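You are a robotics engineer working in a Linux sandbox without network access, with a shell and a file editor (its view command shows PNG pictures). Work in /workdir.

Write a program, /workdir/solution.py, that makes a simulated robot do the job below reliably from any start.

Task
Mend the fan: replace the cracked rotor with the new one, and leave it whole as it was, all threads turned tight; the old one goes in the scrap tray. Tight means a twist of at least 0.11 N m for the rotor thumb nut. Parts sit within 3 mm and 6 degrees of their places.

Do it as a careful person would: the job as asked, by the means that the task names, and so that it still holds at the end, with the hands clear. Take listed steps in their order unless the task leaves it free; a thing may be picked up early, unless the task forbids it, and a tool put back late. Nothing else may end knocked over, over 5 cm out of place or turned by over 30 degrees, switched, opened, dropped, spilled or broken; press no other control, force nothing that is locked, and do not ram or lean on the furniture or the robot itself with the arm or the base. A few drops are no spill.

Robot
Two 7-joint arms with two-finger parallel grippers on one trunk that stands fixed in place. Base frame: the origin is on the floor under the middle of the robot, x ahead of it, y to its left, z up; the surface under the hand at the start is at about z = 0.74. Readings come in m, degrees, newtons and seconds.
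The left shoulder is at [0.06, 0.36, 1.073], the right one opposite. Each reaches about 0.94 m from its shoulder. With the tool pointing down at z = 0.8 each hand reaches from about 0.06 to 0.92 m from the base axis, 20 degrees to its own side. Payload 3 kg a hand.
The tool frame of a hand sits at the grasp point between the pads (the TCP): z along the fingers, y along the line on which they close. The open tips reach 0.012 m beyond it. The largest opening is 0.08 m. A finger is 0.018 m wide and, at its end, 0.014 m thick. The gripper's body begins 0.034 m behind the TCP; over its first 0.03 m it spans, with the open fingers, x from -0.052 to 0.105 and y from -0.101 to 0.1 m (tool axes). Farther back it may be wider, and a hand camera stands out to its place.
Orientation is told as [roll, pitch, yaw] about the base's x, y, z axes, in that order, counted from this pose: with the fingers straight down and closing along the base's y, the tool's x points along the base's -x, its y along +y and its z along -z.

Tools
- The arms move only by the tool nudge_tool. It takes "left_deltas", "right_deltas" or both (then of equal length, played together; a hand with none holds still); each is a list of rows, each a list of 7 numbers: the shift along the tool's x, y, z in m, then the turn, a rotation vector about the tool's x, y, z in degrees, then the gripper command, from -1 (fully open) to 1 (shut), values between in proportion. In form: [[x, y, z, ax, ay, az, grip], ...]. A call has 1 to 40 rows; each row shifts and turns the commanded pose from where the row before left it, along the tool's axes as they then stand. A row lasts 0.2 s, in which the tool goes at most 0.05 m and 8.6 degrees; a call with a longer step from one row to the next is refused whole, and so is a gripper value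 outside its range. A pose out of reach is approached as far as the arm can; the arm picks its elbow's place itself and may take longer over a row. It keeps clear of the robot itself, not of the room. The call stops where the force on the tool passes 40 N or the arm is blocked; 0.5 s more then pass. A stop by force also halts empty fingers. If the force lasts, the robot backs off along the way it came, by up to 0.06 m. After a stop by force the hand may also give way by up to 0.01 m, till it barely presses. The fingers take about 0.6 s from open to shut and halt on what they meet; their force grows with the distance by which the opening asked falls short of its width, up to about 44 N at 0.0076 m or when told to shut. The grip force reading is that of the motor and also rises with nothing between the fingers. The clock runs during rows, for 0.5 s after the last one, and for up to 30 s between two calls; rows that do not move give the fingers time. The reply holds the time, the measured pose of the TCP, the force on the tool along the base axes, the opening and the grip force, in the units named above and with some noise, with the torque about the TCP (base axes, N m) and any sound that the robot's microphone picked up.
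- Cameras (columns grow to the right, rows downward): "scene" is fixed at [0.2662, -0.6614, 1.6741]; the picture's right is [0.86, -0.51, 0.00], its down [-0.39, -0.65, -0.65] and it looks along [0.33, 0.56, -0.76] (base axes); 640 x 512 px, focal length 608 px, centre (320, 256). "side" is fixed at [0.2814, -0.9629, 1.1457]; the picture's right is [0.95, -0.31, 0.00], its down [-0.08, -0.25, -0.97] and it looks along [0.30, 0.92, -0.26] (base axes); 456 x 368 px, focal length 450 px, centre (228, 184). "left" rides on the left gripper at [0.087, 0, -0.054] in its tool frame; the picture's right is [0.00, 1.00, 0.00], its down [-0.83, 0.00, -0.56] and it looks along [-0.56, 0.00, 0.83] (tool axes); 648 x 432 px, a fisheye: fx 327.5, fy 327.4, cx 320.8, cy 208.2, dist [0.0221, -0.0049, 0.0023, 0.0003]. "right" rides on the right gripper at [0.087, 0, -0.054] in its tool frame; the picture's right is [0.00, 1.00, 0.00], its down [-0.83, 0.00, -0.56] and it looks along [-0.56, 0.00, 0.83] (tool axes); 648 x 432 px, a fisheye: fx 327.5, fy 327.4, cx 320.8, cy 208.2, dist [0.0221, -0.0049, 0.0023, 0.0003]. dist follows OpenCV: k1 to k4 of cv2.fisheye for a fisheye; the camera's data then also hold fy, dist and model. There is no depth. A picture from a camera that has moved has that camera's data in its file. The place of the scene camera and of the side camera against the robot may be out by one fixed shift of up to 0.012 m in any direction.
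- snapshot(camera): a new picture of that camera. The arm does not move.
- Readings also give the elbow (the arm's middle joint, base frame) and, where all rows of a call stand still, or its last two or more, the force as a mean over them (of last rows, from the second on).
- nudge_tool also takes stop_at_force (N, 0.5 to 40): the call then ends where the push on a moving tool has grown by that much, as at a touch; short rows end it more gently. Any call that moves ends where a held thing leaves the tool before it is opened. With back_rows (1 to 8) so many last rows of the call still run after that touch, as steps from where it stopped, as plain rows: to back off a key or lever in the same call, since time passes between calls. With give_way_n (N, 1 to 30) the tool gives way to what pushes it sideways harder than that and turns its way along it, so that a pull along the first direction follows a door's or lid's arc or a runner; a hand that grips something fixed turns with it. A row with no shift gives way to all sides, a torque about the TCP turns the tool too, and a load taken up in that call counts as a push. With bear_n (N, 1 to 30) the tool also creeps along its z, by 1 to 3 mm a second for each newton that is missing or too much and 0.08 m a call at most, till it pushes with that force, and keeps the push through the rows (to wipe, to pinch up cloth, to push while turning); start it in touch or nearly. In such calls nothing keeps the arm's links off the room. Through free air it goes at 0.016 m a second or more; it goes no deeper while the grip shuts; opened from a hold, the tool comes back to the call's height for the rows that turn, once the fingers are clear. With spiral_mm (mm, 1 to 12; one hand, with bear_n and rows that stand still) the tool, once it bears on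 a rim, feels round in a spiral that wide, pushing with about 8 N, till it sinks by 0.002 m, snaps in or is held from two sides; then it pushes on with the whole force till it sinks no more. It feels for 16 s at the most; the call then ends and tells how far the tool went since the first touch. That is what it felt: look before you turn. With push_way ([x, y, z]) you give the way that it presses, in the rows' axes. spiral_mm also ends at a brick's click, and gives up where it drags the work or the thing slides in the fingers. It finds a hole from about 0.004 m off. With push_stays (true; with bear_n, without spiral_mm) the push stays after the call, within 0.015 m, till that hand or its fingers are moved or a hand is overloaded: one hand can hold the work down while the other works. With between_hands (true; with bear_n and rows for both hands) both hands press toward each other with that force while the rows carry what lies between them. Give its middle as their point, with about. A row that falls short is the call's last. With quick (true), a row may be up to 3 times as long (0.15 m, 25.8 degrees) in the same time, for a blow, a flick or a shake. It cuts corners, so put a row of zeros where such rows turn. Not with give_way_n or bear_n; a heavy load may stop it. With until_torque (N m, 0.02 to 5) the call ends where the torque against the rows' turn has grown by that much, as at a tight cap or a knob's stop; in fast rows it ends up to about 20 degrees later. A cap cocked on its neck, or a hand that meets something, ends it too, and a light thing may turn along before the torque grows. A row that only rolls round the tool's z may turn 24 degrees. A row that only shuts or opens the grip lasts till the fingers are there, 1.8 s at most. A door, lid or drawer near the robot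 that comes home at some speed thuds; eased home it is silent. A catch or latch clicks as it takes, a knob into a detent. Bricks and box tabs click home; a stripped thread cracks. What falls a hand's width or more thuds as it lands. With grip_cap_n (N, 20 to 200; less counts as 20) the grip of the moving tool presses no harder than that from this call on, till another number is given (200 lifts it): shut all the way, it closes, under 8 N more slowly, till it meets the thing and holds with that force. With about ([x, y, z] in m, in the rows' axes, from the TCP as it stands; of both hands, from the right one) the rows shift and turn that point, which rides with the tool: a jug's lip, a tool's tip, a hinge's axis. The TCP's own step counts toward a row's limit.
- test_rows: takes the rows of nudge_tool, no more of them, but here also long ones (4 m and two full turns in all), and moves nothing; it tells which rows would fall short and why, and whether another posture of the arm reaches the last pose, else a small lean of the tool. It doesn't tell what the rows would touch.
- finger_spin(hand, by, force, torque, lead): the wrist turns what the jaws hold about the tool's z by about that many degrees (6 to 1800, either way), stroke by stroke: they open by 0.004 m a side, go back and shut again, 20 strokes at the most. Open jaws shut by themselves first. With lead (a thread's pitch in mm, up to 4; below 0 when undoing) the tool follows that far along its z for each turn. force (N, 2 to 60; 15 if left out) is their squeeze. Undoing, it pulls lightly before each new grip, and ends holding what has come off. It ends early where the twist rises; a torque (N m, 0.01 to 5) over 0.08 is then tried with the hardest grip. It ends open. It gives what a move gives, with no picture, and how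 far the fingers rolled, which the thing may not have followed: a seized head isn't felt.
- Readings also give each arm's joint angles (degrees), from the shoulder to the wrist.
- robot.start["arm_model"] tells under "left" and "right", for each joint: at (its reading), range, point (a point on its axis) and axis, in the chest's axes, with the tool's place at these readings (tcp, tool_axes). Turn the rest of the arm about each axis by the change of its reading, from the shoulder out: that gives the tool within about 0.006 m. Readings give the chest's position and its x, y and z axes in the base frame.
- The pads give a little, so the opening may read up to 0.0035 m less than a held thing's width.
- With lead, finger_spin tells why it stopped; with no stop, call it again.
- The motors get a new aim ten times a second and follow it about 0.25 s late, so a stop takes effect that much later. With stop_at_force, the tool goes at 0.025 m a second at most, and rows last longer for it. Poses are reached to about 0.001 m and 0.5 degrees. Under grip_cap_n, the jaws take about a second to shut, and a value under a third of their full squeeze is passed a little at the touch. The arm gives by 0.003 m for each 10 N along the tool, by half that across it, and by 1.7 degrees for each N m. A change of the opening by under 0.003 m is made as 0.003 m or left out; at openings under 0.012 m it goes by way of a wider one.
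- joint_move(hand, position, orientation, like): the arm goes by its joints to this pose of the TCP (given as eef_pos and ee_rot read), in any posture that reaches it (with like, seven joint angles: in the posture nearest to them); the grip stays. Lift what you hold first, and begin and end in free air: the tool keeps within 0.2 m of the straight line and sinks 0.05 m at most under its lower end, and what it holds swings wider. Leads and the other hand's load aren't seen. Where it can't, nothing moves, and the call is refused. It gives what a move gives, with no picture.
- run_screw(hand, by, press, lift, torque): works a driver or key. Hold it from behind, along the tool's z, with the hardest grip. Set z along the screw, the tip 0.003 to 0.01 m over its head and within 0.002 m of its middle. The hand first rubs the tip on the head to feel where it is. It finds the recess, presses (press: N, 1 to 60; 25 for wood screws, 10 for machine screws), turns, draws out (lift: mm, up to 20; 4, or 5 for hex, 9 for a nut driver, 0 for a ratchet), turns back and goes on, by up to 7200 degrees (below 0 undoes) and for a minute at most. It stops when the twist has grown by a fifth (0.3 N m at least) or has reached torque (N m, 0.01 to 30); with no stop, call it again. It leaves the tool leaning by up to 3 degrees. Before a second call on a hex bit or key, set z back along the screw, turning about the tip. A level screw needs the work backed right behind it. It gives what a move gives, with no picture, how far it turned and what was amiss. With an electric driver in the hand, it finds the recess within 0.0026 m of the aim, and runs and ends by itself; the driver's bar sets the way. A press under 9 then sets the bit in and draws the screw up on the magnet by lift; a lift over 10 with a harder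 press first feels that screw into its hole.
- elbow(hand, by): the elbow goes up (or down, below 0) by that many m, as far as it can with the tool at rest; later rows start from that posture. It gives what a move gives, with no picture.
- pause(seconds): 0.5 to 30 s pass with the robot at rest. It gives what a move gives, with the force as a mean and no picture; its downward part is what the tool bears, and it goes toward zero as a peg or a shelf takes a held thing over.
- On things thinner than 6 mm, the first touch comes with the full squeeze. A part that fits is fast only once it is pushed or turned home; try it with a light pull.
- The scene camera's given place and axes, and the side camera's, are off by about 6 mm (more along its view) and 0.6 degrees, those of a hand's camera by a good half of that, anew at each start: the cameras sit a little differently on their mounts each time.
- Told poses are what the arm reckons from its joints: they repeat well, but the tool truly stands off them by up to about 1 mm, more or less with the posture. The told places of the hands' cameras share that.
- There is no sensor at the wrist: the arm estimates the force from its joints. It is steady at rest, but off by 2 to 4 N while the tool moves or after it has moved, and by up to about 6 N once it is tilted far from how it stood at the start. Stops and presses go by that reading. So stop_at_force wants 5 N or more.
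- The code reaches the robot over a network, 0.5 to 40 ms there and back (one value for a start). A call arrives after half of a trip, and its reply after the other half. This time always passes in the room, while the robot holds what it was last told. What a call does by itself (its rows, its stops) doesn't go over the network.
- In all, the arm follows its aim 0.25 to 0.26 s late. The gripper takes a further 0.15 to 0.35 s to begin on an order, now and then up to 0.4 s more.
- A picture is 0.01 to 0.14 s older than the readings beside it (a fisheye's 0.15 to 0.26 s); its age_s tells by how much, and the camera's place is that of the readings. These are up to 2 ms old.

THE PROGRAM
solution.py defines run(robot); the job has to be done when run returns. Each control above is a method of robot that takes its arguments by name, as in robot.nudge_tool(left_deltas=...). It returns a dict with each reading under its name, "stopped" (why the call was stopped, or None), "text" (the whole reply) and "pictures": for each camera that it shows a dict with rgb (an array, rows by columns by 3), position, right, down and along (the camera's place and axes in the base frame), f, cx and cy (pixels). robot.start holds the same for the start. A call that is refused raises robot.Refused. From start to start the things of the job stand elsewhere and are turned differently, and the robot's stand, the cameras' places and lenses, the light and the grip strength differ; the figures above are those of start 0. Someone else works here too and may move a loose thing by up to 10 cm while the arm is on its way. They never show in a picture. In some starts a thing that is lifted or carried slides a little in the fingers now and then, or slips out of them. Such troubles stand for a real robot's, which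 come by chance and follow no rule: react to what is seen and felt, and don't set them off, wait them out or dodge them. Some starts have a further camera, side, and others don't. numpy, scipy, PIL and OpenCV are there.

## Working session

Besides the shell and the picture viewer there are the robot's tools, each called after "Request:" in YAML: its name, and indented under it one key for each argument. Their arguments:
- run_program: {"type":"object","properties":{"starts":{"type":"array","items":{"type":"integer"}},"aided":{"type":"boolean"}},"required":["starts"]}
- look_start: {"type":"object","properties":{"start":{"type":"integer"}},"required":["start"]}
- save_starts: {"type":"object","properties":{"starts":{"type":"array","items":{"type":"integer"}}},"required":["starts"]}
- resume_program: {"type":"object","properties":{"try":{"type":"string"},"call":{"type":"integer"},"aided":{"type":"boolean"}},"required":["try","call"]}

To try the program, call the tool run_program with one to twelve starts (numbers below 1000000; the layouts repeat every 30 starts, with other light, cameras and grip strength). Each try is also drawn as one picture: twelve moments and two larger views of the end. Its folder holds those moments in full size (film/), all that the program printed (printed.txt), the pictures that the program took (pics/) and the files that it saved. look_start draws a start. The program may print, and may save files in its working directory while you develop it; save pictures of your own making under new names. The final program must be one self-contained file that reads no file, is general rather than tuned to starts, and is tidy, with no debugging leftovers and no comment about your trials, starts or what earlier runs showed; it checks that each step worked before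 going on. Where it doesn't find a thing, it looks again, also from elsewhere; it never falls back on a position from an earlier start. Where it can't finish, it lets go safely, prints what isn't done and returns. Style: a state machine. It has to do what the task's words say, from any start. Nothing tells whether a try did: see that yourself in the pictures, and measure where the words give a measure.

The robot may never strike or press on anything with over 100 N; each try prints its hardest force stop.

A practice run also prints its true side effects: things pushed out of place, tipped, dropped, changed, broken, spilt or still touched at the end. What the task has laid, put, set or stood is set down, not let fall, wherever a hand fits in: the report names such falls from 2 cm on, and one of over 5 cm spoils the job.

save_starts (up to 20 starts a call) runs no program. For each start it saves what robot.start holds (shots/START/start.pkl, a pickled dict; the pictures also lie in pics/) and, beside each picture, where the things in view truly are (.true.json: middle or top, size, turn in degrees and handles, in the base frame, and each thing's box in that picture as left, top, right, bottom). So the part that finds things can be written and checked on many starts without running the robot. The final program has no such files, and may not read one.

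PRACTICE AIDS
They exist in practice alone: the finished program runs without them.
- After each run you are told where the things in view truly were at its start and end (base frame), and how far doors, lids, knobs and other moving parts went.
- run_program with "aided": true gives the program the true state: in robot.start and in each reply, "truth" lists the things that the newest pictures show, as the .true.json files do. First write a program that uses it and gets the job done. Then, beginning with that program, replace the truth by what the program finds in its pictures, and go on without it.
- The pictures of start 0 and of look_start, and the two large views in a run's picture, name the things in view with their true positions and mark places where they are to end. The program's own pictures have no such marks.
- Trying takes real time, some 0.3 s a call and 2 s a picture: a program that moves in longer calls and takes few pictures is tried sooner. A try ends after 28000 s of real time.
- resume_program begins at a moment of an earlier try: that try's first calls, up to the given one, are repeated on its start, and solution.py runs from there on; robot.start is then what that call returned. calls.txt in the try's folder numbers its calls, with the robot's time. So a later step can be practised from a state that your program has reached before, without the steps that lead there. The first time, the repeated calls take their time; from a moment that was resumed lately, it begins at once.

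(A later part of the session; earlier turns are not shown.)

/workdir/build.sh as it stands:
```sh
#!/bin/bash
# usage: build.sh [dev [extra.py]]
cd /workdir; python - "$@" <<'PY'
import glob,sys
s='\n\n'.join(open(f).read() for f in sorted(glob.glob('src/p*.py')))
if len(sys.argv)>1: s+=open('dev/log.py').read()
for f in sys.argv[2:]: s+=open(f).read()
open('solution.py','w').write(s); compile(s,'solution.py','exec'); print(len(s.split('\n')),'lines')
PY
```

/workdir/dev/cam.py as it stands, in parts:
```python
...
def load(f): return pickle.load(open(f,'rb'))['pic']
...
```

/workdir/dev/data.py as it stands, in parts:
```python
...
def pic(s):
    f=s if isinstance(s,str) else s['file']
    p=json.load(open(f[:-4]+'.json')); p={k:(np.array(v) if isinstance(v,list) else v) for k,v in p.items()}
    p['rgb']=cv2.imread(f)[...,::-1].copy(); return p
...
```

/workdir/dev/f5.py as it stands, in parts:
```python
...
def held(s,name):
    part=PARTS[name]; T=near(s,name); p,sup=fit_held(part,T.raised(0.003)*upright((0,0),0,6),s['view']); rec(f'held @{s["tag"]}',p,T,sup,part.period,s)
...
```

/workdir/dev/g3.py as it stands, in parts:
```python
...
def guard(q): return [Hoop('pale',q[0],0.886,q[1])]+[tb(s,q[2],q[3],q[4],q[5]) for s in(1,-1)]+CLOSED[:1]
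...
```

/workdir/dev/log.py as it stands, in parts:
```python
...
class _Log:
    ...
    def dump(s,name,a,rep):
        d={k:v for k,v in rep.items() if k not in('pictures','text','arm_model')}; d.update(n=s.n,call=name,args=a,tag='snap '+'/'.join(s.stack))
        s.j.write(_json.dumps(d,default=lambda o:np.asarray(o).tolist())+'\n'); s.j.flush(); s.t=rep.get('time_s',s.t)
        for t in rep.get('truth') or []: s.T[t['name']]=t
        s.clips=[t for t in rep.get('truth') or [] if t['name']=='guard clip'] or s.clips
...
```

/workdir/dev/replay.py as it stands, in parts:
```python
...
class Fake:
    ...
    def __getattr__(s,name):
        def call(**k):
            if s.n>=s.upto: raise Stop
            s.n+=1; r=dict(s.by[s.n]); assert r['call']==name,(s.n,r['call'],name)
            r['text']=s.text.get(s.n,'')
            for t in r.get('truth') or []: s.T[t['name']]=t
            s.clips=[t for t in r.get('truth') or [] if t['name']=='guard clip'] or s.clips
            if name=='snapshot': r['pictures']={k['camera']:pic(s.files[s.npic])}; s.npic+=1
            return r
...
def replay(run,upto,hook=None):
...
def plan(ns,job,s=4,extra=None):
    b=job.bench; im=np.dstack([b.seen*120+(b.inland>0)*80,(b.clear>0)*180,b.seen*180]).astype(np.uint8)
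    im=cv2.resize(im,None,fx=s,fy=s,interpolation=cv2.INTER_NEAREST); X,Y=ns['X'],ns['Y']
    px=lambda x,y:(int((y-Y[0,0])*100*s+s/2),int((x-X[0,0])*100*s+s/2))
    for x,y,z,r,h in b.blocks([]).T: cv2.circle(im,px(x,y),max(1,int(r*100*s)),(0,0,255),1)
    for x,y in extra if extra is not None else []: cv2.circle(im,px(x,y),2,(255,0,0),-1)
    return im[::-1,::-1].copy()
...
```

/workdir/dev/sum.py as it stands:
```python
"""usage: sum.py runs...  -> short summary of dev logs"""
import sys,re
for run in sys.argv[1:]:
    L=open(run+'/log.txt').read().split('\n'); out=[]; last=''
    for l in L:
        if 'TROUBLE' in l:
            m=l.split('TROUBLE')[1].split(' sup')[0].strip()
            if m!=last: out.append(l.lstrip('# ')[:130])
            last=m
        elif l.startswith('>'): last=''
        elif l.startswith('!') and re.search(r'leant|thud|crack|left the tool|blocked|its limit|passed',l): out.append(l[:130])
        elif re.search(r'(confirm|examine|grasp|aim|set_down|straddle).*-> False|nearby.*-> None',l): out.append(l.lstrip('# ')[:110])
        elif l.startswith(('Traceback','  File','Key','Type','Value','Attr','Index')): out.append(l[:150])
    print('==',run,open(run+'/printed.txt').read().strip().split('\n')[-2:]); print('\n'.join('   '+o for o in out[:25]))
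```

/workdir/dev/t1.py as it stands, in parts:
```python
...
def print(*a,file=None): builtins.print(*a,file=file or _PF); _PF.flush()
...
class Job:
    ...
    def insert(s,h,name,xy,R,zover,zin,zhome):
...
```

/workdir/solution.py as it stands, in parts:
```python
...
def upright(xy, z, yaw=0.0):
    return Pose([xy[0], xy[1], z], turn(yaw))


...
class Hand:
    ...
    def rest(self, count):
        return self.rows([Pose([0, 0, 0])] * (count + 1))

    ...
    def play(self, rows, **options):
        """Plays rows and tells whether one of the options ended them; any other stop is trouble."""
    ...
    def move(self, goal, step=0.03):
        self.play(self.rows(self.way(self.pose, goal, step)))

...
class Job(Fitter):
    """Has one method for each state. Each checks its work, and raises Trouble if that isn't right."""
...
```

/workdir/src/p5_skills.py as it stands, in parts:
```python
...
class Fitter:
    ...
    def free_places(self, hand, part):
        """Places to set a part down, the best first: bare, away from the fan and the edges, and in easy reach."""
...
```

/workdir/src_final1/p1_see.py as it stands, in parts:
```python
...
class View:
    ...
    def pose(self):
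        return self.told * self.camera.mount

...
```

Request:
run_program:
  starts: [58,88,118,148,89,119,65,66,67,68,69,70]
  aided: true

```text
start 58: the program ran to its end; ended at 245 s after 169 calls; force stops 0; side effects: none; picture: runs/036_start58/film.png
truly, at the start (base frame, m): new rotor middle [0.733, 0.352, 0.757], turned 145.0 degrees; fan guard middle [0.76, 0.0, 0.912], turned -90.0 degrees; rotor thumb nut middle [0.76, 0.0, 0.904], turned -90.0 degrees; guard clip middle [0.76, 0.118, 0.897], turned -90.0 degrees; guard clip middle [0.76, -0.118, 0.897], turned -90.0 degrees; cracked rotor middle [0.76, -0.007, 0.877], turned -90.0 degrees; tfan scrap top [0.734, -0.315, 0.744], turned -92.0 degrees; scrap tray middle [0.734, -0.315, 0.751], turned -92.0 degrees; table fan middle [0.76, 0.0, 0.823], turned -90.0 degrees
truly, at the end (base frame, m): new rotor middle [0.733, 0.352, 0.757], turned 145.0 degrees; fan guard middle [0.761, 0.0, 0.912], turned -91.0 degrees; rotor thumb nut middle [0.76, 0.0, 0.904], turned -90.0 degrees; guard clip middle [0.671, -0.531, 0.75], turned -90.0 degrees; cracked rotor middle [0.76, -0.007, 0.877], turned -90.0 degrees; tfan scrap top [0.734, -0.315, 0.744], turned -92.0 degrees; scrap tray middle [0.734, -0.315, 0.751], turned -92.0 degrees
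Trouble trying to lift the guard off: there is no room for the guard.
Trouble trying to put things in order: there is no room for the guard.
Trouble trying to put things in order: there is no room for the guard.
Trouble trying to put things in order: there is no room for the guard.
Trouble trying to put things in order: there is no room for the guard.
Trouble trying to take the hands away: there is no room for the guard.
Not done: lift the guard off; undo the thumb nut; lay the cracked rotor in the scrap tray; put the new rotor on; screw the thumb nut on; tighten the thumb nut; put the guard on; push the clips on; check the work.
calls 169 pics 35 t 245.2 cpu 19

start 88: the program ran to its end; ended at 252 s after 173 calls; force stops 0; side effects: none; picture: runs/036_start88/film.png
truly, at the start (base frame, m): new rotor middle [0.733, 0.352, 0.757], turned 145.0 degrees; fan guard middle [0.76, 0.0, 0.912], turned -90.0 degrees; rotor thumb nut middle [0.76, 0.0, 0.904], turned -90.0 degrees; guard clip middle [0.76, 0.118, 0.897], turned -90.0 degrees; guard clip middle [0.76, -0.118, 0.897], turned -90.0 degrees; cracked rotor middle [0.76, -0.006, 0.877], turned -90.0 degrees; tfan scrap top [0.734, -0.315, 0.744], turned -92.0 degrees
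truly, at the end (base frame, m): new rotor middle [0.733, 0.352, 0.757], turned 145.0 degrees; fan guard middle [0.762, 0.001, 0.912], turned -90.0 degrees; rotor thumb nut middle [0.761, 0.0, 0.904], turned -90.0 degrees; guard clip middle [0.669, 0.531, 0.75], turned -89.0 degrees; guard clip middle [0.671, -0.532, 0.75], turned -105.0 degrees; cracked rotor middle [0.761, -0.006, 0.877], turned -90.0 degrees; tfan scrap top [0.734, -0.315, 0.744], turned -92.0 degrees; scrap tray middle [0.734, -0.315, 0.751], turned -92.0 degrees
Trouble trying to lift the guard off: there is no room for the guard.
Trouble trying to put things in order: there is no room for the guard.
Trouble trying to put things in order: there is no room for the guard.
Trouble trying to put things in order: there is no room for the guard.
Trouble trying to put things in order: there is no room for the guard.
Trouble trying to take the hands away: there is no room for the guard.
Not done: lift the guard off; undo the thumb nut; lay the cracked rotor in the scrap tray; put the new rotor on; screw the thumb nut on; tighten the thumb nut; put the guard on; push the clips on; check the work.
calls 173 pics 35 t 251.9 cpu 19

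start 118: the program ran to its end; ended at 251 s after 172 calls; force stops 0; side effects: none; picture: runs/036_start118/film.png
truly, at the start (base frame, m): new rotor middle [0.733, 0.352, 0.757], turned 145.0 degrees; fan guard middle [0.76, 0.0, 0.912], turned -90.0 degrees; rotor thumb nut middle [0.76, 0.0, 0.904], turned -90.0 degrees; guard clip middle [0.76, 0.118, 0.897], turned -90.0 degrees; guard clip middle [0.76, -0.118, 0.897], turned -90.0 degrees; cracked rotor middle [0.76, -0.006, 0.877], turned -90.0 degrees; tfan scrap top [0.734, -0.315, 0.744], turned -92.0 degrees; scrap tray middle [0.734, -0.315, 0.751], turned -92.0 degrees; table fan middle [0.76, 0.0, 0.823], turned -90.0 degrees
truly, at the end (base frame, m): new rotor middle [0.733, 0.352, 0.757], turned 145.0 degrees; fan guard middle [0.762, 0.001, 0.912], turned -90.0 degrees; rotor thumb nut middle [0.762, 0.0, 0.904], turned -90.0 degrees; guard clip middle [0.662, 0.531, 0.75], turned -90.0 degrees; guard clip middle [0.673, -0.529, 0.75], turned -90.0 degrees; cracked rotor middle [0.762, -0.006, 0.877], turned -90.0 degrees; tfan scrap top [0.734, -0.315, 0.744], turned -92.0 degrees; scrap tray middle [0.734, -0.315, 0.751], turned -92.0 degrees
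Trouble trying to lift the guard off: there is no room for the guard.
Trouble trying to put things in order: there is no room for the guard.
Trouble trying to put things in order: there is no room for the guard.
Trouble trying to put things in order: there is no room for the guard.
Trouble trying to put things in order: there is no room for the guard.
Trouble trying to take the hands away: there is no room for the guard.
Not done: lift the guard off; undo the thumb nut; lay the cracked rotor in the scrap tray; put the new rotor on; screw the thumb nut on; tighten the thumb nut; put the guard on; push the clips on; check the work.
calls 172 pics 36 t 251.4 cpu 22

start 148: the program ran to its end; ended at 252 s after 173 calls; force stops 0; side effects: none; picture: runs/036_start148/film.png
truly, at the start (base frame, m): new rotor middle [0.733, 0.352, 0.757], turned 145.0 degrees; fan guard middle [0.76, 0.0, 0.912], turned -90.0 degrees; rotor thumb nut middle [0.76, 0.0, 0.904], turned -90.0 degrees; guard clip middle [0.76, 0.118, 0.897], turned -90.0 degrees; guard clip middle [0.76, -0.118, 0.897], turned -90.0 degrees; cracked rotor middle [0.76, -0.006, 0.877], turned -90.0 degrees; tfan scrap top [0.734, -0.315, 0.744], turned -92.0 degrees; scrap tray middle [0.734, -0.315, 0.751], turned -92.0 degrees
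truly, at the end (base frame, m): new rotor middle [0.685, 0.413, 0.757], turned 145.0 degrees; fan guard middle [0.762, 0.001, 0.912], turned -90.0 degrees; rotor thumb nut middle [0.761, 0.0, 0.904], turned -90.0 degrees; guard clip middle [0.662, 0.528, 0.75], turned -89.0 degrees; guard clip middle [0.67, -0.529, 0.75], turned -90.0 degrees; cracked rotor middle [0.761, -0.006, 0.877], turned -90.0 degrees; tfan scrap top [0.734, -0.315, 0.744], turned -92.0 degrees; scrap tray middle [0.734, -0.315, 0.751], turned -92.0 degrees
Trouble trying to lift the guard off: there is no room for the guard.
Trouble trying to put things in order: there is no room for the guard.
Trouble trying to put things in order: there is no room for the guard.
Trouble trying to put things in order: there is no room for the guard.
Trouble trying to put things in order: there is no room for the guard.
Trouble trying to take the hands away: there is no room for the guard.
Not done: lift the guard off; undo the thumb nut; lay the cracked rotor in the scrap tray; put the new rotor on; screw the thumb nut on; tighten the thumb nut; put the guard on; push the clips on; check the work.
calls 173 pics 35 t 251.9 cpu 19

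start 89: the program ran to its end; ended at 1077 s after 578 calls; force stops 0; side effects: none; picture: runs/036_start89/film.png
truly, at the start (base frame, m): new rotor middle [0.853, 0.271, 0.757], turned -3.0 degrees; fan guard middle [0.66, 0.0, 0.912], turned -90.0 degrees; rotor thumb nut middle [0.66, 0.0, 0.904], turned -90.0 degrees; guard clip middle [0.66, 0.118, 0.897], turned -90.0 degrees; guard clip middle [0.66, -0.118, 0.897], turned -90.0 degrees; cracked rotor middle [0.66, -0.007, 0.877], turned -90.0 degrees; tfan scrap top [0.654, -0.298, 0.744], turned -95.0 degrees; scrap tray middle [0.654, -0.298, 0.751], turned -95.0 degrees; table fan middle [0.66, 0.0, 0.823], turned -90.0 degrees
truly, at the end (base frame, m): new rotor middle [0.669, 0.004, 0.877], turned 29.0 degrees; fan guard middle [0.663, 0.0, 0.912], turned -92.0 degrees; rotor thumb nut middle [0.663, 0.0, 0.904], turned -115.0 degrees; guard clip middle [0.667, 0.118, 0.897], turned -92.0 degrees; guard clip middle [0.659, -0.118, 0.897], turned -92.0 degrees; cracked rotor middle [0.655, -0.306, 0.761], turned -90.0 degrees; tfan scrap top [0.654, -0.298, 0.744], turned -95.0 degrees; scrap tray middle [0.654, -0.298, 0.751], turned -95.0 degrees
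The fan is mended.
calls 578 pics 134 t 1076.7 cpu 67

start 119: the program ran to its end; ended at 1129 s after 619 calls; force stops 0; side effects: none; picture: runs/036_start119/film.png
truly, at the start (base frame, m): new rotor middle [0.853, 0.271, 0.757], turned -3.0 degrees; fan guard middle [0.66, 0.0, 0.912], turned -90.0 degrees; rotor thumb nut middle [0.66, 0.0, 0.904], turned -90.0 degrees; guard clip middle [0.66, 0.118, 0.897], turned -90.0 degrees; guard clip middle [0.66, -0.118, 0.897], turned -90.0 degrees; cracked rotor middle [0.66, -0.007, 0.877], turned -90.0 degrees; tfan scrap top [0.654, -0.298, 0.744], turned -95.0 degrees; table fan middle [0.66, 0.0, 0.823], turned -90.0 degrees; scrap tray middle [0.654, -0.298, 0.751], turned -95.0 degrees
truly, at the end (base frame, m): new rotor middle [0.668, 0.001, 0.877], turned 25.0 degrees; fan guard middle [0.662, -0.001, 0.912], turned -95.0 degrees; rotor thumb nut middle [0.662, -0.001, 0.904], turned -137.0 degrees; guard clip middle [0.672, 0.116, 0.897], turned -121.0 degrees; guard clip middle [0.652, -0.119, 0.897], turned -94.0 degrees; cracked rotor middle [0.653, -0.305, 0.761], turned -89.0 degrees; tfan scrap top [0.654, -0.298, 0.744], turned -95.0 degrees; scrap tray middle [0.654, -0.298, 0.751], turned -95.0 degrees
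The fan is mended.
calls 619 pics 136 t 1128.8 cpu 63

start 65: the program ran to its end; ended at 806 s after 450 calls; force stops 0; side effects: none; picture: runs/036_start65/film.png
truly, at the start (base frame, m): new rotor middle [0.562, 0.337, 0.757], turned -80.0 degrees; fan guard middle [0.56, 0.1, 0.912], turned -90.0 degrees; rotor thumb nut middle [0.56, 0.1, 0.904], turned -90.0 degrees; guard clip middle [0.56, 0.218, 0.897], turned -90.0 degrees; guard clip middle [0.56, -0.018, 0.897], turned -90.0 degrees; cracked rotor middle [0.56, 0.094, 0.877], turned -90.0 degrees; tfan scrap top [0.571, -0.228, 0.744], turned -127.0 degrees; table fan middle [0.56, 0.1, 0.823], turned -90.0 degrees
truly, at the end (base frame, m): new rotor middle [0.567, 0.104, 0.877], turned 30.0 degrees; fan guard middle [0.63, 0.598, 0.769], turned -88.0 degrees; rotor thumb nut middle [0.498, 0.169, 0.754], turned -154.0 degrees; guard clip middle [0.691, 0.408, 0.75], turned -105.0 degrees; guard clip middle [0.492, -0.433, 0.75], turned -90.0 degrees; cracked rotor middle [0.571, -0.233, 0.761], turned -90.0 degrees; tfan scrap top [0.571, -0.228, 0.744], turned -127.0 degrees; scrap tray middle [0.571, -0.228, 0.751], turned -127.0 degrees; leaflet middle [0.852, -0.294, 0.873], turned -84.0 degrees
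Trouble trying to screw the thumb nut on: the left hand has lost its hold.
Trouble trying to put things in order: the left hand has lost its hold.
Trouble trying to put things in order: there is no way to get at the thumb nut.
Trouble trying to put things in order: there is no way to get at the thumb nut.
Trouble trying to put things in order: there is no way to get at the thumb nut.
Not done: screw the thumb nut on; tighten the thumb nut; put the guard on; push the clips on; check the work.
calls 450 pics 95 t 805.6 cpu 98

start 66: the program ran to its end; ended at 1029 s after 550 calls; force stops 0; side effects: none; picture: runs/036_start66/film.png
truly, at the start (base frame, m): new rotor middle [0.659, 0.387, 0.757], turned -171.0 degrees; fan guard middle [0.51, 0.1, 0.912], turned -90.0 degrees; rotor thumb nut middle [0.51, 0.1, 0.904], turned -90.0 degrees; guard clip middle [0.51, 0.218, 0.897], turned -90.0 degrees; guard clip middle [0.51, -0.018, 0.897], turned -90.0 degrees; cracked rotor middle [0.51, 0.093, 0.877], turned -90.0 degrees; tfan scrap top [0.461, -0.164, 0.744], turned -81.0 degrees; table fan middle [0.51, 0.1, 0.823], turned -90.0 degrees; scrap tray middle [0.461, -0.164, 0.751], turned -81.0 degrees
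truly, at the end (base frame, m): new rotor middle [0.506, 0.103, 0.877], turned 147.0 degrees; fan guard middle [0.512, 0.1, 0.912], turned -93.0 degrees; rotor thumb nut middle [0.512, 0.1, 0.904], turned -101.0 degrees; guard clip middle [0.518, 0.218, 0.897], turned -93.0 degrees; guard clip middle [0.505, -0.018, 0.897], turned -93.0 degrees; cracked rotor middle [0.46, -0.17, 0.761], turned -90.0 degrees; tfan scrap top [0.461, -0.164, 0.744], turned -81.0 degrees; scrap tray middle [0.461, -0.164, 0.751], turned -81.0 degrees; leaflet middle [0.814, -0.173, 0.873], turned -94.0 degrees
The fan is mended.
calls 550 pics 121 t 1028.5 cpu 55

start 67: the program ran to its end; ended at 1138 s after 699 calls; force stops 0; side effects: none; picture: runs/036_start67/film.png
truly, at the start (base frame, m): new rotor middle [0.506, 0.23, 0.757], turned 102.0 degrees; fan guard middle [0.46, -0.05, 0.912], turned -90.0 degrees; rotor thumb nut middle [0.46, -0.05, 0.904], turned -90.0 degrees; guard clip middle [0.46, 0.068, 0.897], turned -90.0 degrees; guard clip middle [0.46, -0.168, 0.897], turned -90.0 degrees; cracked rotor middle [0.46, -0.056, 0.877], turned -90.0 degrees; tfan scrap top [0.457, -0.361, 0.744], turned -125.0 degrees; leaflet middle [0.746, -0.357, 0.873], turned -93.0 degrees; scrap tray middle [0.457, -0.361, 0.751], turned -125.0 degrees; table fan middle [0.46, -0.05, 0.823], turned -90.0 degrees
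truly, at the end (base frame, m): new rotor middle [0.457, -0.048, 0.877], turned 143.0 degrees; fan guard middle [0.461, -0.052, 0.912], turned -94.0 degrees; rotor thumb nut middle [0.462, -0.051, 0.904], turned -139.0 degrees; guard clip middle [0.47, 0.067, 0.897], turned -94.0 degrees; guard clip middle [0.454, -0.169, 0.897], turned -75.0 degrees; cracked rotor middle [0.457, -0.368, 0.761], turned -89.0 degrees; tfan scrap top [0.457, -0.361, 0.744], turned -125.0 degrees; scrap tray middle [0.457, -0.361, 0.751], turned -125.0 degrees; leaflet middle [0.746, -0.357, 0.873], turned -93.0 degrees
The fan is mended.
calls 699 pics 158 t 1138.1 cpu 73

start 68: the program ran to its end; ended at 1050 s after 552 calls; force stops 0; side effects: none; picture: runs/036_start68/film.png
truly, at the start (base frame, m): new rotor middle [0.494, 0.39, 0.757], turned -11.0 degrees; fan guard middle [0.46, 0.1, 0.912], turned -90.0 degrees; rotor thumb nut middle [0.46, 0.1, 0.904], turned -90.0 degrees; guard clip middle [0.46, 0.218, 0.897], turned -90.0 degrees; guard clip middle [0.46, -0.018, 0.897], turned -90.0 degrees; cracked rotor middle [0.46, 0.093, 0.877], turned -90.0 degrees; tfan scrap top [0.513, -0.212, 0.744], turned -110.0 degrees; leaflet middle [0.765, -0.108, 0.873], turned -88.0 degrees; table fan middle [0.46, 0.1, 0.823], turned -90.0 degrees; scrap tray middle [0.513, -0.212, 0.751], turned -110.0 degrees
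truly, at the end (base frame, m): new rotor middle [0.466, 0.104, 0.877], turned 29.0 degrees; fan guard middle [0.461, 0.101, 0.912], turned -91.0 degrees; rotor thumb nut middle [0.46, 0.1, 0.904], turned -114.0 degrees; guard clip middle [0.463, 0.218, 0.897], turned -92.0 degrees; guard clip middle [0.458, -0.017, 0.897], turned -91.0 degrees; cracked rotor middle [0.513, -0.218, 0.761], turned -89.0 degrees; tfan scrap top [0.513, -0.212, 0.744], turned -110.0 degrees; scrap tray middle [0.513, -0.212, 0.751], turned -110.0 degrees
The fan is mended.
calls 552 pics 124 t 1049.9 cpu 62

start 69: the program ran to its end; ended at 1060 s after 555 calls; force stops 0; side effects: none; picture: runs/036_start69/film.png
truly, at the start (base frame, m): new rotor middle [0.468, 0.464, 0.757], turned -137.0 degrees; fan guard middle [0.46, 0.1, 0.912], turned -90.0 degrees; rotor thumb nut middle [0.46, 0.1, 0.904], turned -90.0 degrees; guard clip middle [0.46, 0.218, 0.897], turned -90.0 degrees; guard clip middle [0.46, -0.018, 0.897], turned -90.0 degrees; cracked rotor middle [0.46, 0.093, 0.877], turned -90.0 degrees; tfan scrap top [0.39, -0.176, 0.744], turned -86.0 degrees; table fan middle [0.46, 0.1, 0.823], turned -90.0 degrees; scrap tray middle [0.39, -0.176, 0.751], turned -86.0 degrees
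truly, at the end (base frame, m): new rotor middle [0.461, 0.093, 0.877], turned -93.0 degrees; fan guard middle [0.461, 0.1, 0.912], turned -93.0 degrees; rotor thumb nut middle [0.461, 0.1, 0.904], turned -97.0 degrees; guard clip middle [0.468, 0.217, 0.897], turned -93.0 degrees; guard clip middle [0.455, -0.018, 0.897], turned -94.0 degrees; cracked rotor middle [0.392, -0.185, 0.761], turned -90.0 degrees; tfan scrap top [0.39, -0.176, 0.744], turned -86.0 degrees; scrap tray middle [0.39, -0.176, 0.751], turned -86.0 degrees; leaflet middle [0.74, -0.21, 0.873], turned -95.0 degrees
The fan is mended.
calls 555 pics 126 t 1059.7 cpu 75

start 70: the program ran to its end; ended at 1117 s after 600 calls; force stops 0; side effects: none; picture: runs/036_start70/film.png
truly, at the start (base frame, m): new rotor middle [0.687, 0.239, 0.757], turned 107.0 degrees; fan guard middle [0.46, 0.05, 0.912], turned -90.0 degrees; rotor thumb nut middle [0.46, 0.05, 0.904], turned -90.0 degrees; guard clip middle [0.46, 0.168, 0.897], turned -90.0 degrees; guard clip middle [0.46, -0.068, 0.897], turned -90.0 degrees; cracked rotor middle [0.46, 0.044, 0.877], turned -90.0 degrees; tfan scrap top [0.483, -0.287, 0.744], turned -111.0 degrees; leaflet middle [0.779, -0.185, 0.873], turned -99.0 degrees; table fan middle [0.46, 0.05, 0.823], turned -90.0 degrees; scrap tray middle [0.483, -0.287, 0.751], turned -111.0 degrees
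truly, at the end (base frame, m): new rotor middle [0.456, 0.052, 0.877], turned 148.0 degrees; fan guard middle [0.461, 0.049, 0.912], turned -92.0 degrees; rotor thumb nut middle [0.462, 0.049, 0.904], turned -111.0 degrees; guard clip middle [0.467, 0.167, 0.897], turned -92.0 degrees; guard clip middle [0.457, -0.069, 0.897], turned -65.0 degrees; cracked rotor middle [0.482, -0.293, 0.761], turned -90.0 degrees; tfan scrap top [0.483, -0.287, 0.744], turned -111.0 degrees; scrap tray middle [0.483, -0.287, 0.751], turned -111.0 degrees
The fan is mended.
calls 600 pics 138 t 1116.6 cpu 78
```

```bash
cd /workdir/dev && python sum.py ../runs/036_start65 ../runs/036_start67 ../runs/036_start119 ../runs/036_start70 | cut -c1-170; grep -n "^#" ../runs/036_start67/log.txt | grep -E "^[0-9]+:# ?[a-z]" | cut -c1-90 | head -60
```

```text
== ../runs/036_start65 ['Not done: screw the thumb nut on; tighten the thumb nut; put the guard on; push the clips on; check the work.', 'calls 450 pics 95 t 805.6 cpu 98
   ! 301 stopped in row 5 (left hand): the held thing left the tool; the commanded pose is now the measured one
   pick_up TROUBLE the left hand has lost its hold 
   confirm thumb nut -> False (0.7995 0.3017 0.7600 y72.7 t180.0) err -0.5 0.7 20.0 truetilt 180 sup 0.22 pic76
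   ! 405 heard: thud
   ! 405 stopped (left hand): the held thing left the tool; the commanded pose is now the measured one
   put_aside TROUBLE the left hand has lost its hold 
   make_room TROUBLE there is no way to get at the thumb nut 
   make_room TROUBLE there is no way to get at the thumb nut 
   make_room TROUBLE there is no way to get at the thumb nut 
== ../runs/036_start67 ['The fan is mended.', 'calls 699 pics 158 t 1138.1 cpu 73']

== ../runs/036_start119 ['The fan is mended.', 'calls 619 pics 136 t 1128.8 cpu 63']
   confirm left clip -> False (0.6602 0.2389 0.7400 y-90.2 t0.0) err 13.2 92.9 0.0 sup 0.00 pic105
   straddle -> False  sup 0.00 pic105
   grasp -> False  sup 0.00 pic105
== ../runs/036_start70 ['The fan is mended.', 'calls 600 pics 138 t 1116.6 cpu 78']
   confirm guard -> False (0.4689 0.4898 0.7400 y-0.6 t0.0) err -17.1 -99.2 0.0 y-0.6 sup 0.00 pic87
   straddle -> False  sup 0.00 pic87
   grasp -> False  sup 0.00 pic87
1:#survey [call 0 t 0.0]
2:# find_fan [call 0 t 0.0]
61:# calibrate right [call 30 t 53.8]
92:# calibrate -> None (0.4589 -0.0503 0.8830 y0.0 t0.0) err -1.1 -0.3 0.0 y0.0 mount [2.5
93:# calibrate left [call 46 t 72.0]
131:# calibrate -> None (0.4600 -0.0500 0.8830 y0.1 t0.0) err -0.0 0.0 0.0 y0.1 mount [0.9
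132:# anywhere new rotor -> [[(0.5067 0.2237 0.7400 y-48.2 t0.0) 0.7875]]  sup 0.79 pic18
133:# anywhere new rotor -> [[(0.5080 0.2251 0.7400 y-48.3 t0.0) 0.7250]]  sup 0.72 pic18
134:# anywhere new rotor -> [[(0.5047 0.2238 0.7400 y-48.4 t0.0) 0.3333]]  sup 0.33 pic18
135:# anywhere new rotor -> []  sup 0.10 pic18
136:# anywhere scrap tray -> []  sup 0.20 pic18
137:# anywhere scrap tray -> []  sup 0.23 pic18
138:# anywhere scrap tray -> [[(0.4550 -0.3615 0.7400 y-35.4 t0.0) 0.8917] [(0.4548 -0.361
139:# anywhere scrap tray -> [[(0.4565 -0.3634 0.7400 y-35.5 t0.0) 0.6833] [(0.4771 -0.334
140:#pull_clips [call 65 t 95.8]
141:# remove right clip [call 65 t 95.8]
259:# remove left clip [call 113 t 162.6]
371:#lift_guard [call 158 t 223.2]
372:# remove guard [call 158 t 223.2]
440:#undo_nut [call 184 t 261.3]
441:# remove thumb nut [call 184 t 261.3]
547:#scrap_rotor [call 223 t 491.7]
548:# locate scrap tray [call 223 t 491.7]
564:# take_off cracked rotor [call 229 t 499.3]
613:# nearby scrap tray ->  (0.4563 -0.3616 0.7400 y-35.4 t0.0) err -0.7 -0.6 0.0 y-0.4 su
619:# regard ->  held [ -0.2  -0.2 -34.4] y0.2 t0.3 (0.4558 -0.3617 0.8107 y0.6 t0.3) err 
620:# set_down right 0.7440 [call 253 t 525.2]
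632:# set_down -> True   pic53
633:# rotor_is_scrapped [call 257 t 533.1]
647:# rotor_is_scrapped -> True  sup 0.79 pic55
648:#fit_rotor [call 262 t 536.9]
649:# fetch new rotor [call 262 t 536.9]
699:# offer left [call 282 t 567.5]
725:# leave_on_fan left [call 292 t 579.9]
737:# check_seat new rotor -> None (0.4608 -0.0507 0.8599 y-3.5 t0.0) err 0.4 -0.0 -0.1 y0
738:#fit_nut [call 297 t 584.5]
739:# fetch thumb nut [call 297 t 584.5]
793:# offer left [call 319 t 614.5]
833:# spin_nut -> 1.0, 0.0], [0.0, 0.0, 1.0]]|fingers rolled: 720.0|strokes: 5   pic73
840:# centre_on_nut -> 0.0041 (0.4603 -0.0496 0.8986 y-0.3 t0.0) err -0.7 0.4 -0.4 sup 0.5
845:# spin_nut -> 1.0, 0.0], [0.0, 0.0, 1.0]]|fingers rolled: 720.0|strokes: 5   pic74
856:# centre_on_nut -> 0.0023 (0.4610 -0.0511 0.8968 y0.1 t0.0) err -0.0 -1.1 -0.2 sup 0.4
862:# spin_nut -> stopped: the twist at the wrist rose to the torque asked for   pic75
873:# centre_on_nut -> -0.0002 (0.4609 -0.0509 0.8943 y-0.6 t0.0) err -0.1 -0.9 0.3 sup 0.
874:#tighten_nut [call 350 t 790.2]
885:# centre_on_nut -> -0.0002 (0.4608 -0.0500 0.8943 y-0.8 t0.0) err -0.2 -0.0 0.3 sup 0.
893:# nearby fan ->  (0.4603 -0.0508 0.8830 y-0.7 t0.0) err -0.7 -0.8 0.0 y0.3 sup 0.33 pi
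899:# nearby fan ->  (0.4606 -0.0513 0.8830 y-0.7 t0.0) err -0.4 -1.3 0.0 y0.3 sup 0.31 pi
905:# nearby fan ->  (0.4609 -0.0508 0.8830 y-0.8 t0.0) err -0.1 -0.8 0.0 y0.2 sup 0.35 pi
911:# nearby fan ->  (0.4606 -0.0509 0.8830 y-0.8 t0.0) err -0.4 -0.9 0.0 y0.2 sup 0.36 pi
917:# nearby fan ->  (0.4610 -0.0503 0.8830 y-1.1 t0.0) err 0.0 -0.3 0.0 y-0.1 sup 0.44 pi
923:# nearby fan ->  (0.4606 -0.0505 0.8830 y-1.0 t0.0) err -0.4 -0.5 0.0 y0.0 sup 0.32 pi
929:# nearby fan ->  (0.4607 -0.0505 0.8830 y-0.9 t0.0) err -0.3 -0.5 0.0 y0.1 sup 0.38 pi
935:# nearby fan ->  (0.4608 -0.0504 0.8830 y-0.8 t0.0) err -0.2 -0.4 0.0 y0.2 sup 0.41 pi
941:# nearby fan ->  (0.4608 -0.0506 0.8830 y-0.8 t0.0) err -0.2 -0.6 0.0 y0.2 sup 0.42 pi
947:# nearby fan ->  (0.4605 -0.0509 0.8830 y-0.9 t0.0) err -0.5 -0.9 0.0 y0.1 sup 0.29 pi
953:# nearby fan ->  (0.4606 -0.0507 0.8830 y-1.0 t0.0) err -0.4 -0.7 0.0 y0.0 sup 0.27 pi
966:# centre_on_nut -> -0.0003 (0.4606 -0.0505 0.8942 y-0.9 t0.0) err -0.4 -0.5 0.2 sup 0.
978:# nearby fan ->  (0.4609 -0.0504 0.8830 y-0.8 t0.0) err -0.1 -0.4 0.0 y0.2 sup 0.34 pi
984:# nearby fan ->  (0.4610 -0.0499 0.8830 y-1.0 t0.0) err 0.0 0.1 0.0 y-0.0 sup 0.43 pic
```

```bash
cd /workdir/dev && cat > /tmp/t58.py <<'E'
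import sys; sys.path.insert(0,'/workdir/dev')
from replay import *
import pickle,re
n=int(re.findall(r'put_aside.*call (\d+)',open('/workdir/runs/036_start58/log.txt').read())[2])
ns,job,robot=replay('036_start58',n)
globals().update({k:v for k,v in ns.items() if not k.startswith('__')})
hand=job.guard.hand; print(hand.name,hand.load.name,hand.pose.p)
b=job.bench
d=dict(seen=b.seen,inland=b.inland,clear=b.clear,poses={t.name:(t.pose.p,t.pose.R,getattr(t,'seated',0)) for t in b.things},readings={k:v for k,v in job.hands[0].readings.items() if k not in('pictures',)},held=(hand.held.p,hand.held.R))
pickle.dump(d,open('/tmp/s58.pkl','wb'))
pl=job.free_places(hand,job.guard); print(len(pl),pl[:10])
cv2.imwrite('/tmp/plan58.png',plan(ns,job,5,pl))
E
python /tmp/t58.py 2>&1 | tail -14
```

```text
Trouble trying to lift the guard off: there is no room for the guard.
left guard [7.620e-01 4.000e-04 9.734e-01]
90 [[0.94 0.25]
 [0.95 0.24]
 [0.96 0.24]
 [0.98 0.22]
 [0.93 0.2 ]
 [0.98 0.24]
 [1.   0.22]
 [0.97 0.28]
 [0.88 0.52]
 [0.99 0.2 ]]
```

View /tmp/plan58.png

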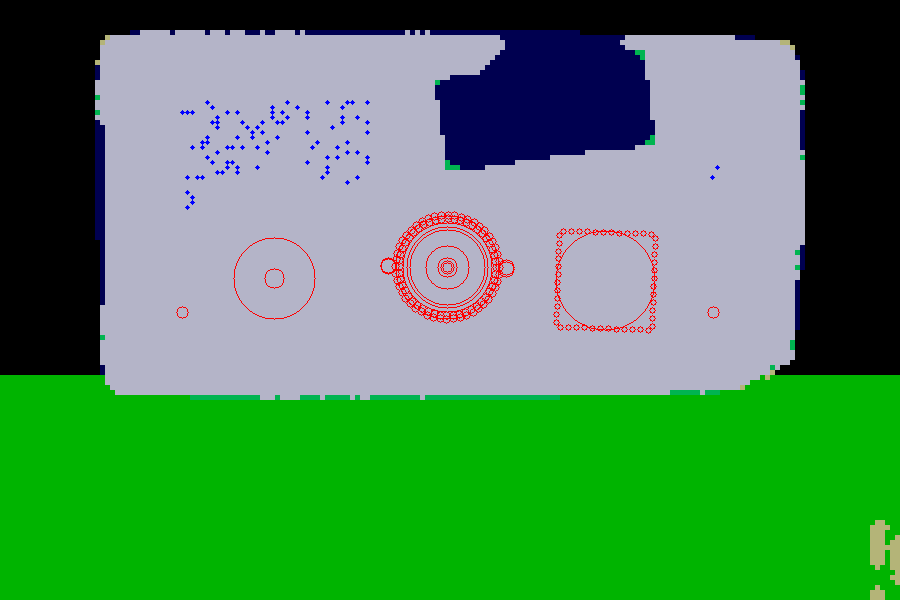

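```bash
cd /workdir/dev && n=$(grep -n "^! 301" ../runs/036_start65/log.txt | head -1 | cut -d: -f1); sed -n "$((n-6)),\$p" ../runs/036_start65/log.txt | grep -E "^(#|!)" | grep -v -E "square_grasp|centre_on|nearby" | cut -c1-190 | head -48; n=$(grep -n "^! 405" ../runs/036_start65/log.txt | head -1 | cut -d: -f1); sed -n "$((n-14)),$((n+4))p" ../runs/036_start65/log.txt | cut -c1-170
```

```text
#    confirm thumb nut -> True (0.7481 0.3001 0.7400 y70.4 t0.0) err -0.9 1.1 0.0 sup 0.45 pic67
#   grasp -> True  sup 0.83 pic67
! 301 stopped in row 5 (left hand): the held thing left the tool; the commanded pose is now the measured one
#  pick_up TROUBLE the left hand has lost its hold 
# fetch TROUBLE the left hand has lost its hold 
#fit_nut TROUBLE the left hand has lost its hold 
#recover [call 301 t 592.5]
# make_ready thumb nut [call 304 t 596.3]
#  locate thumb nut [call 304 t 596.3]
#   examine thumb nut (0.7489 0.2993 0.7400 y70.7 t0.0) [call 304 t 596.3]
#   examine -> True (0.8001 0.3012 0.7600 y-74.3 t180.0) err 0.1 1.2 20.0 truetilt 180 sup 0.82 pic70
#   examine thumb nut (0.8001 0.3012 0.7600 y-74.3 t180.0) [call 315 t 611.2]
#   examine -> True (0.7999 0.3012 0.7600 y73.6 t180.0) err -0.1 1.2 20.0 truetilt 180 sup 0.91 pic73
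! 325 every row is in reach
#  choose_grasp thumb nut -> [left (0.7999 0.3012 0.7562 y-50.9 t25.0)]   pic73
#  pick_up left thumb nut (0.7999 0.3012 0.7562 y-50.9 t25.0) [call 325 t 623.8]
#   grasp left thumb nut (0.7999 0.3012 0.7562 y-50.9 t25.0) [call 325 t 623.8]
#    straddle left thumb nut (0.7999 0.3012 0.7562 y-50.9 t25.0) [call 325 t 623.8]
#     confirm thumb nut -> True (0.7998 0.3012 0.7600 y73.0 t180.0) err -0.2 1.2 20.0 truetilt 180 sup 0.88 pic74
#     confirm thumb nut -> True (0.7995 0.3017 0.7600 y72.7 t180.0) err -0.5 1.7 20.0 truetilt 180 sup 0.40 pic75
#    straddle -> True  sup 0.88 pic75
#    confirm thumb nut -> False (0.7995 0.3017 0.7600 y72.7 t180.0) err -0.5 0.7 20.0 truetilt 180 sup 0.22 pic76
#   grasp -> True  sup 0.88 pic76
#  pick_up -> True  sup 0.88 pic76
#  put_aside left [call 336 t 640.1]
! 337 every row is in reach
! 338 every row is in reach
! 339 every row is in reach
! 340 every row is in reach
! 341 every row is in reach
! 342 every row is in reach
! 343 every row is in reach
! 344 every row is in reach
! 345 every row is in reach
! 346 every row is in reach
! 347 every row is in reach
! 348 every row is in reach
! 349 every row is in reach
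! 350 every row is in reach
! 351 every row is in reach
! 352 every row is in reach
! 353 every row is in reach
! 354 every row is in reach
! 355 every row is in reach
! 356 every row is in reach
! 357 every row is in reach
! 358 every row is in reach
! 359 every row is in reach
> 401 snaps camer=left pic83
#    confirm thumb nut -> True (0.5032 0.3870 0.7535 y2.0 t90.0) err 0.2 0.7 17.5 truetilt 90 sup 0.40 pic83
#   grasp -> True  sup 0.93 pic83
> 402 nudge left_=(6, [0.0, -0.0, -0.0761, 0.0, 0.0, -0.0], 1.0) 
>   t 684.0 l [0.458, 0.3845, 0.8248] [0.3, -25.2, 2.0] F [0.9, 0.2, -1.8] Mz 0.02 w 0.0266 j7 -137.5
#  pick_up -> True  sup 0.93 pic83
#  put_aside left [call 402 t 684.0]
> 403 test_ left_=(16, [-0.1083, 0.0617, 0.0499, -23.9374, 69.6401, 138.8327], 1.0) 
! 403 every row is in reach
#   choose_place -> (0.5500 0.3800 0.7577 y-147.9 t45.0)   pic83
> 404 nudge left_=(8, [-0.1001, 0.0011, -0.2128, 0.0, 0.0, 0.0], 1.0) 
>   t 687.1 l [0.4584, 0.3844, 1.0604] [0.1, -25.0, 2.2] F [0.1, -0.5, -0.1] Mz -0.03 w 0.0266 j7 -22.6
> 405 joint hand=left posit=[0.5, 0.5816619935939543, 1.06] orien=[0, 0, 0] like=[1.8, -6.4, 0.8, 117.5, 0.2, 68.9, 2.6] 
>   t 688.6 l [0.499, 0.4371, 1.0832] [0.1, -13.5, -2.6] F [0.7, 0.4, 0.6] Mz 0.03 w 0.0 j7 -18.7
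! 405 heard: thud
! 405 stopped (left hand): the held thing left the tool; the commanded pose is now the measured one
> 406 nudge left_=(26, [-0.1024, 0.0235, 0.191, -37.6553, 58.3303, 133.8896], 1.0) 
>   t 694.6 l [0.5482, 0.3775, 0.8696] [-0.1, 45.0, -148.1] F [0.7, 2.1, -0.1] Mz -0.03 w 0.0 j7 -34.7
#  put_aside TROUBLE the left hand has lost its hold 
```

```bash
cd /workdir && cat > /tmp/shape.py <<'E'

def run(robot):
    job=Job(robot); h=job.hands[0]
    cam=np.array(robot.start['pictures']['side']['position'])
    p=np.array([0.42,-0.55,1.07]); d=p-cam; yaw=math.degrees(math.atan2(d[1],d[0]))-90
    for extra in (0,90):
        h.move(upright(p,p[2],yaw+extra)); h.play(h.rest(3)); robot.snapshot(camera='side'); print(h.pose.p.tolist(),h.pose.yaw)
E
./build.sh dev >/dev/null; ./build.sh; cat /tmp/shape.py >> solution.py
```

```text
1694 lines
```

Request:
run_program:
  starts: [0]
  aided: true

```text
start 0: the program ran to its end; ended at 9 s after 6 calls; force stops 0; side effects: none; picture: runs/037_start0/film.png
truly, at the start (base frame, m): new rotor middle [0.675, 0.338, 0.757], turned -151.0 degrees; fan guard middle [0.51, 0.05, 0.912], turned -90.0 degrees; rotor thumb nut middle [0.51, 0.05, 0.904], turned -90.0 degrees; guard clip middle [0.51, 0.168, 0.897], turned -90.0 degrees; guard clip middle [0.51, -0.068, 0.897], turned -90.0 degrees; cracked rotor middle [0.51, 0.043, 0.877], turned -90.0 degrees; tfan scrap top [0.465, -0.232, 0.744], turned -119.0 degrees; table fan middle [0.51, 0.05, 0.823], turned -90.0 degrees
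truly, at the end (base frame, m): new rotor middle [0.675, 0.338, 0.757], turned -151.0 degrees; fan guard middle [0.51, 0.05, 0.912], turned -90.0 degrees; rotor thumb nut middle [0.51, 0.05, 0.904], turned -90.0 degrees; guard clip middle [0.51, 0.168, 0.897], turned -90.0 degrees; guard clip middle [0.51, -0.068, 0.897], turned -90.0 degrees; cracked rotor middle [0.51, 0.043, 0.877], turned -90.0 degrees; tfan scrap top [0.465, -0.232, 0.744], turned -119.0 degrees; table fan middle [0.51, 0.05, 0.823], turned -90.0 degrees
[0.4198, -0.5502, 1.0699] -18.300349065495965
[0.4198, -0.5503, 1.0696] 71.09947639670527
```

```bash
cd /workdir && ./build.sh && python - <<'E'
import sys; sys.path.insert(0,'/workdir/dev')
from replay import *
from scipy.spatial.transform import Rotation as R
fs=[f for f in sorted(glob.glob('/workdir/runs/037_start0/pics/*side.png')) if '/000_' not in f]
out=[]
for f,(p,yaw),ax in zip(fs,[([0.4198,-0.5502,1.0699],-18.3),([0.4198,-0.5503,1.0696],71.1)],(0,1)):
    c=pic(f); Rm=R.from_euler('z',yaw,degrees=True).as_matrix()
    u,z=np.meshgrid(np.arange(-0.15,0.15,0.0005),np.arange(0.26,-0.04,-0.0005))
    P=np.array(p)+u[...,None]*Rm[:,ax]+z[...,None]*Rm[:,2]-c['position']
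    d=P@c['along']; uv=np.dstack([c['cx']+c['f']*(P@c['right'])/d,c['cy']+c['f']*(P@c['down'])/d]).astype(np.float32)
    im=cv2.remap(c['rgb'][...,::-1].copy(),uv[...,0],uv[...,1],cv2.INTER_CUBIC)
    for k in range(0,600,100): im[:,k]=(0,0,255); 
    for k in range(20,600,100): im[k,:]=(0,0,255)
    out.append(im)
cv2.imwrite('/tmp/hand.png',np.hstack(out))
E
```

```text
1694 lines
```

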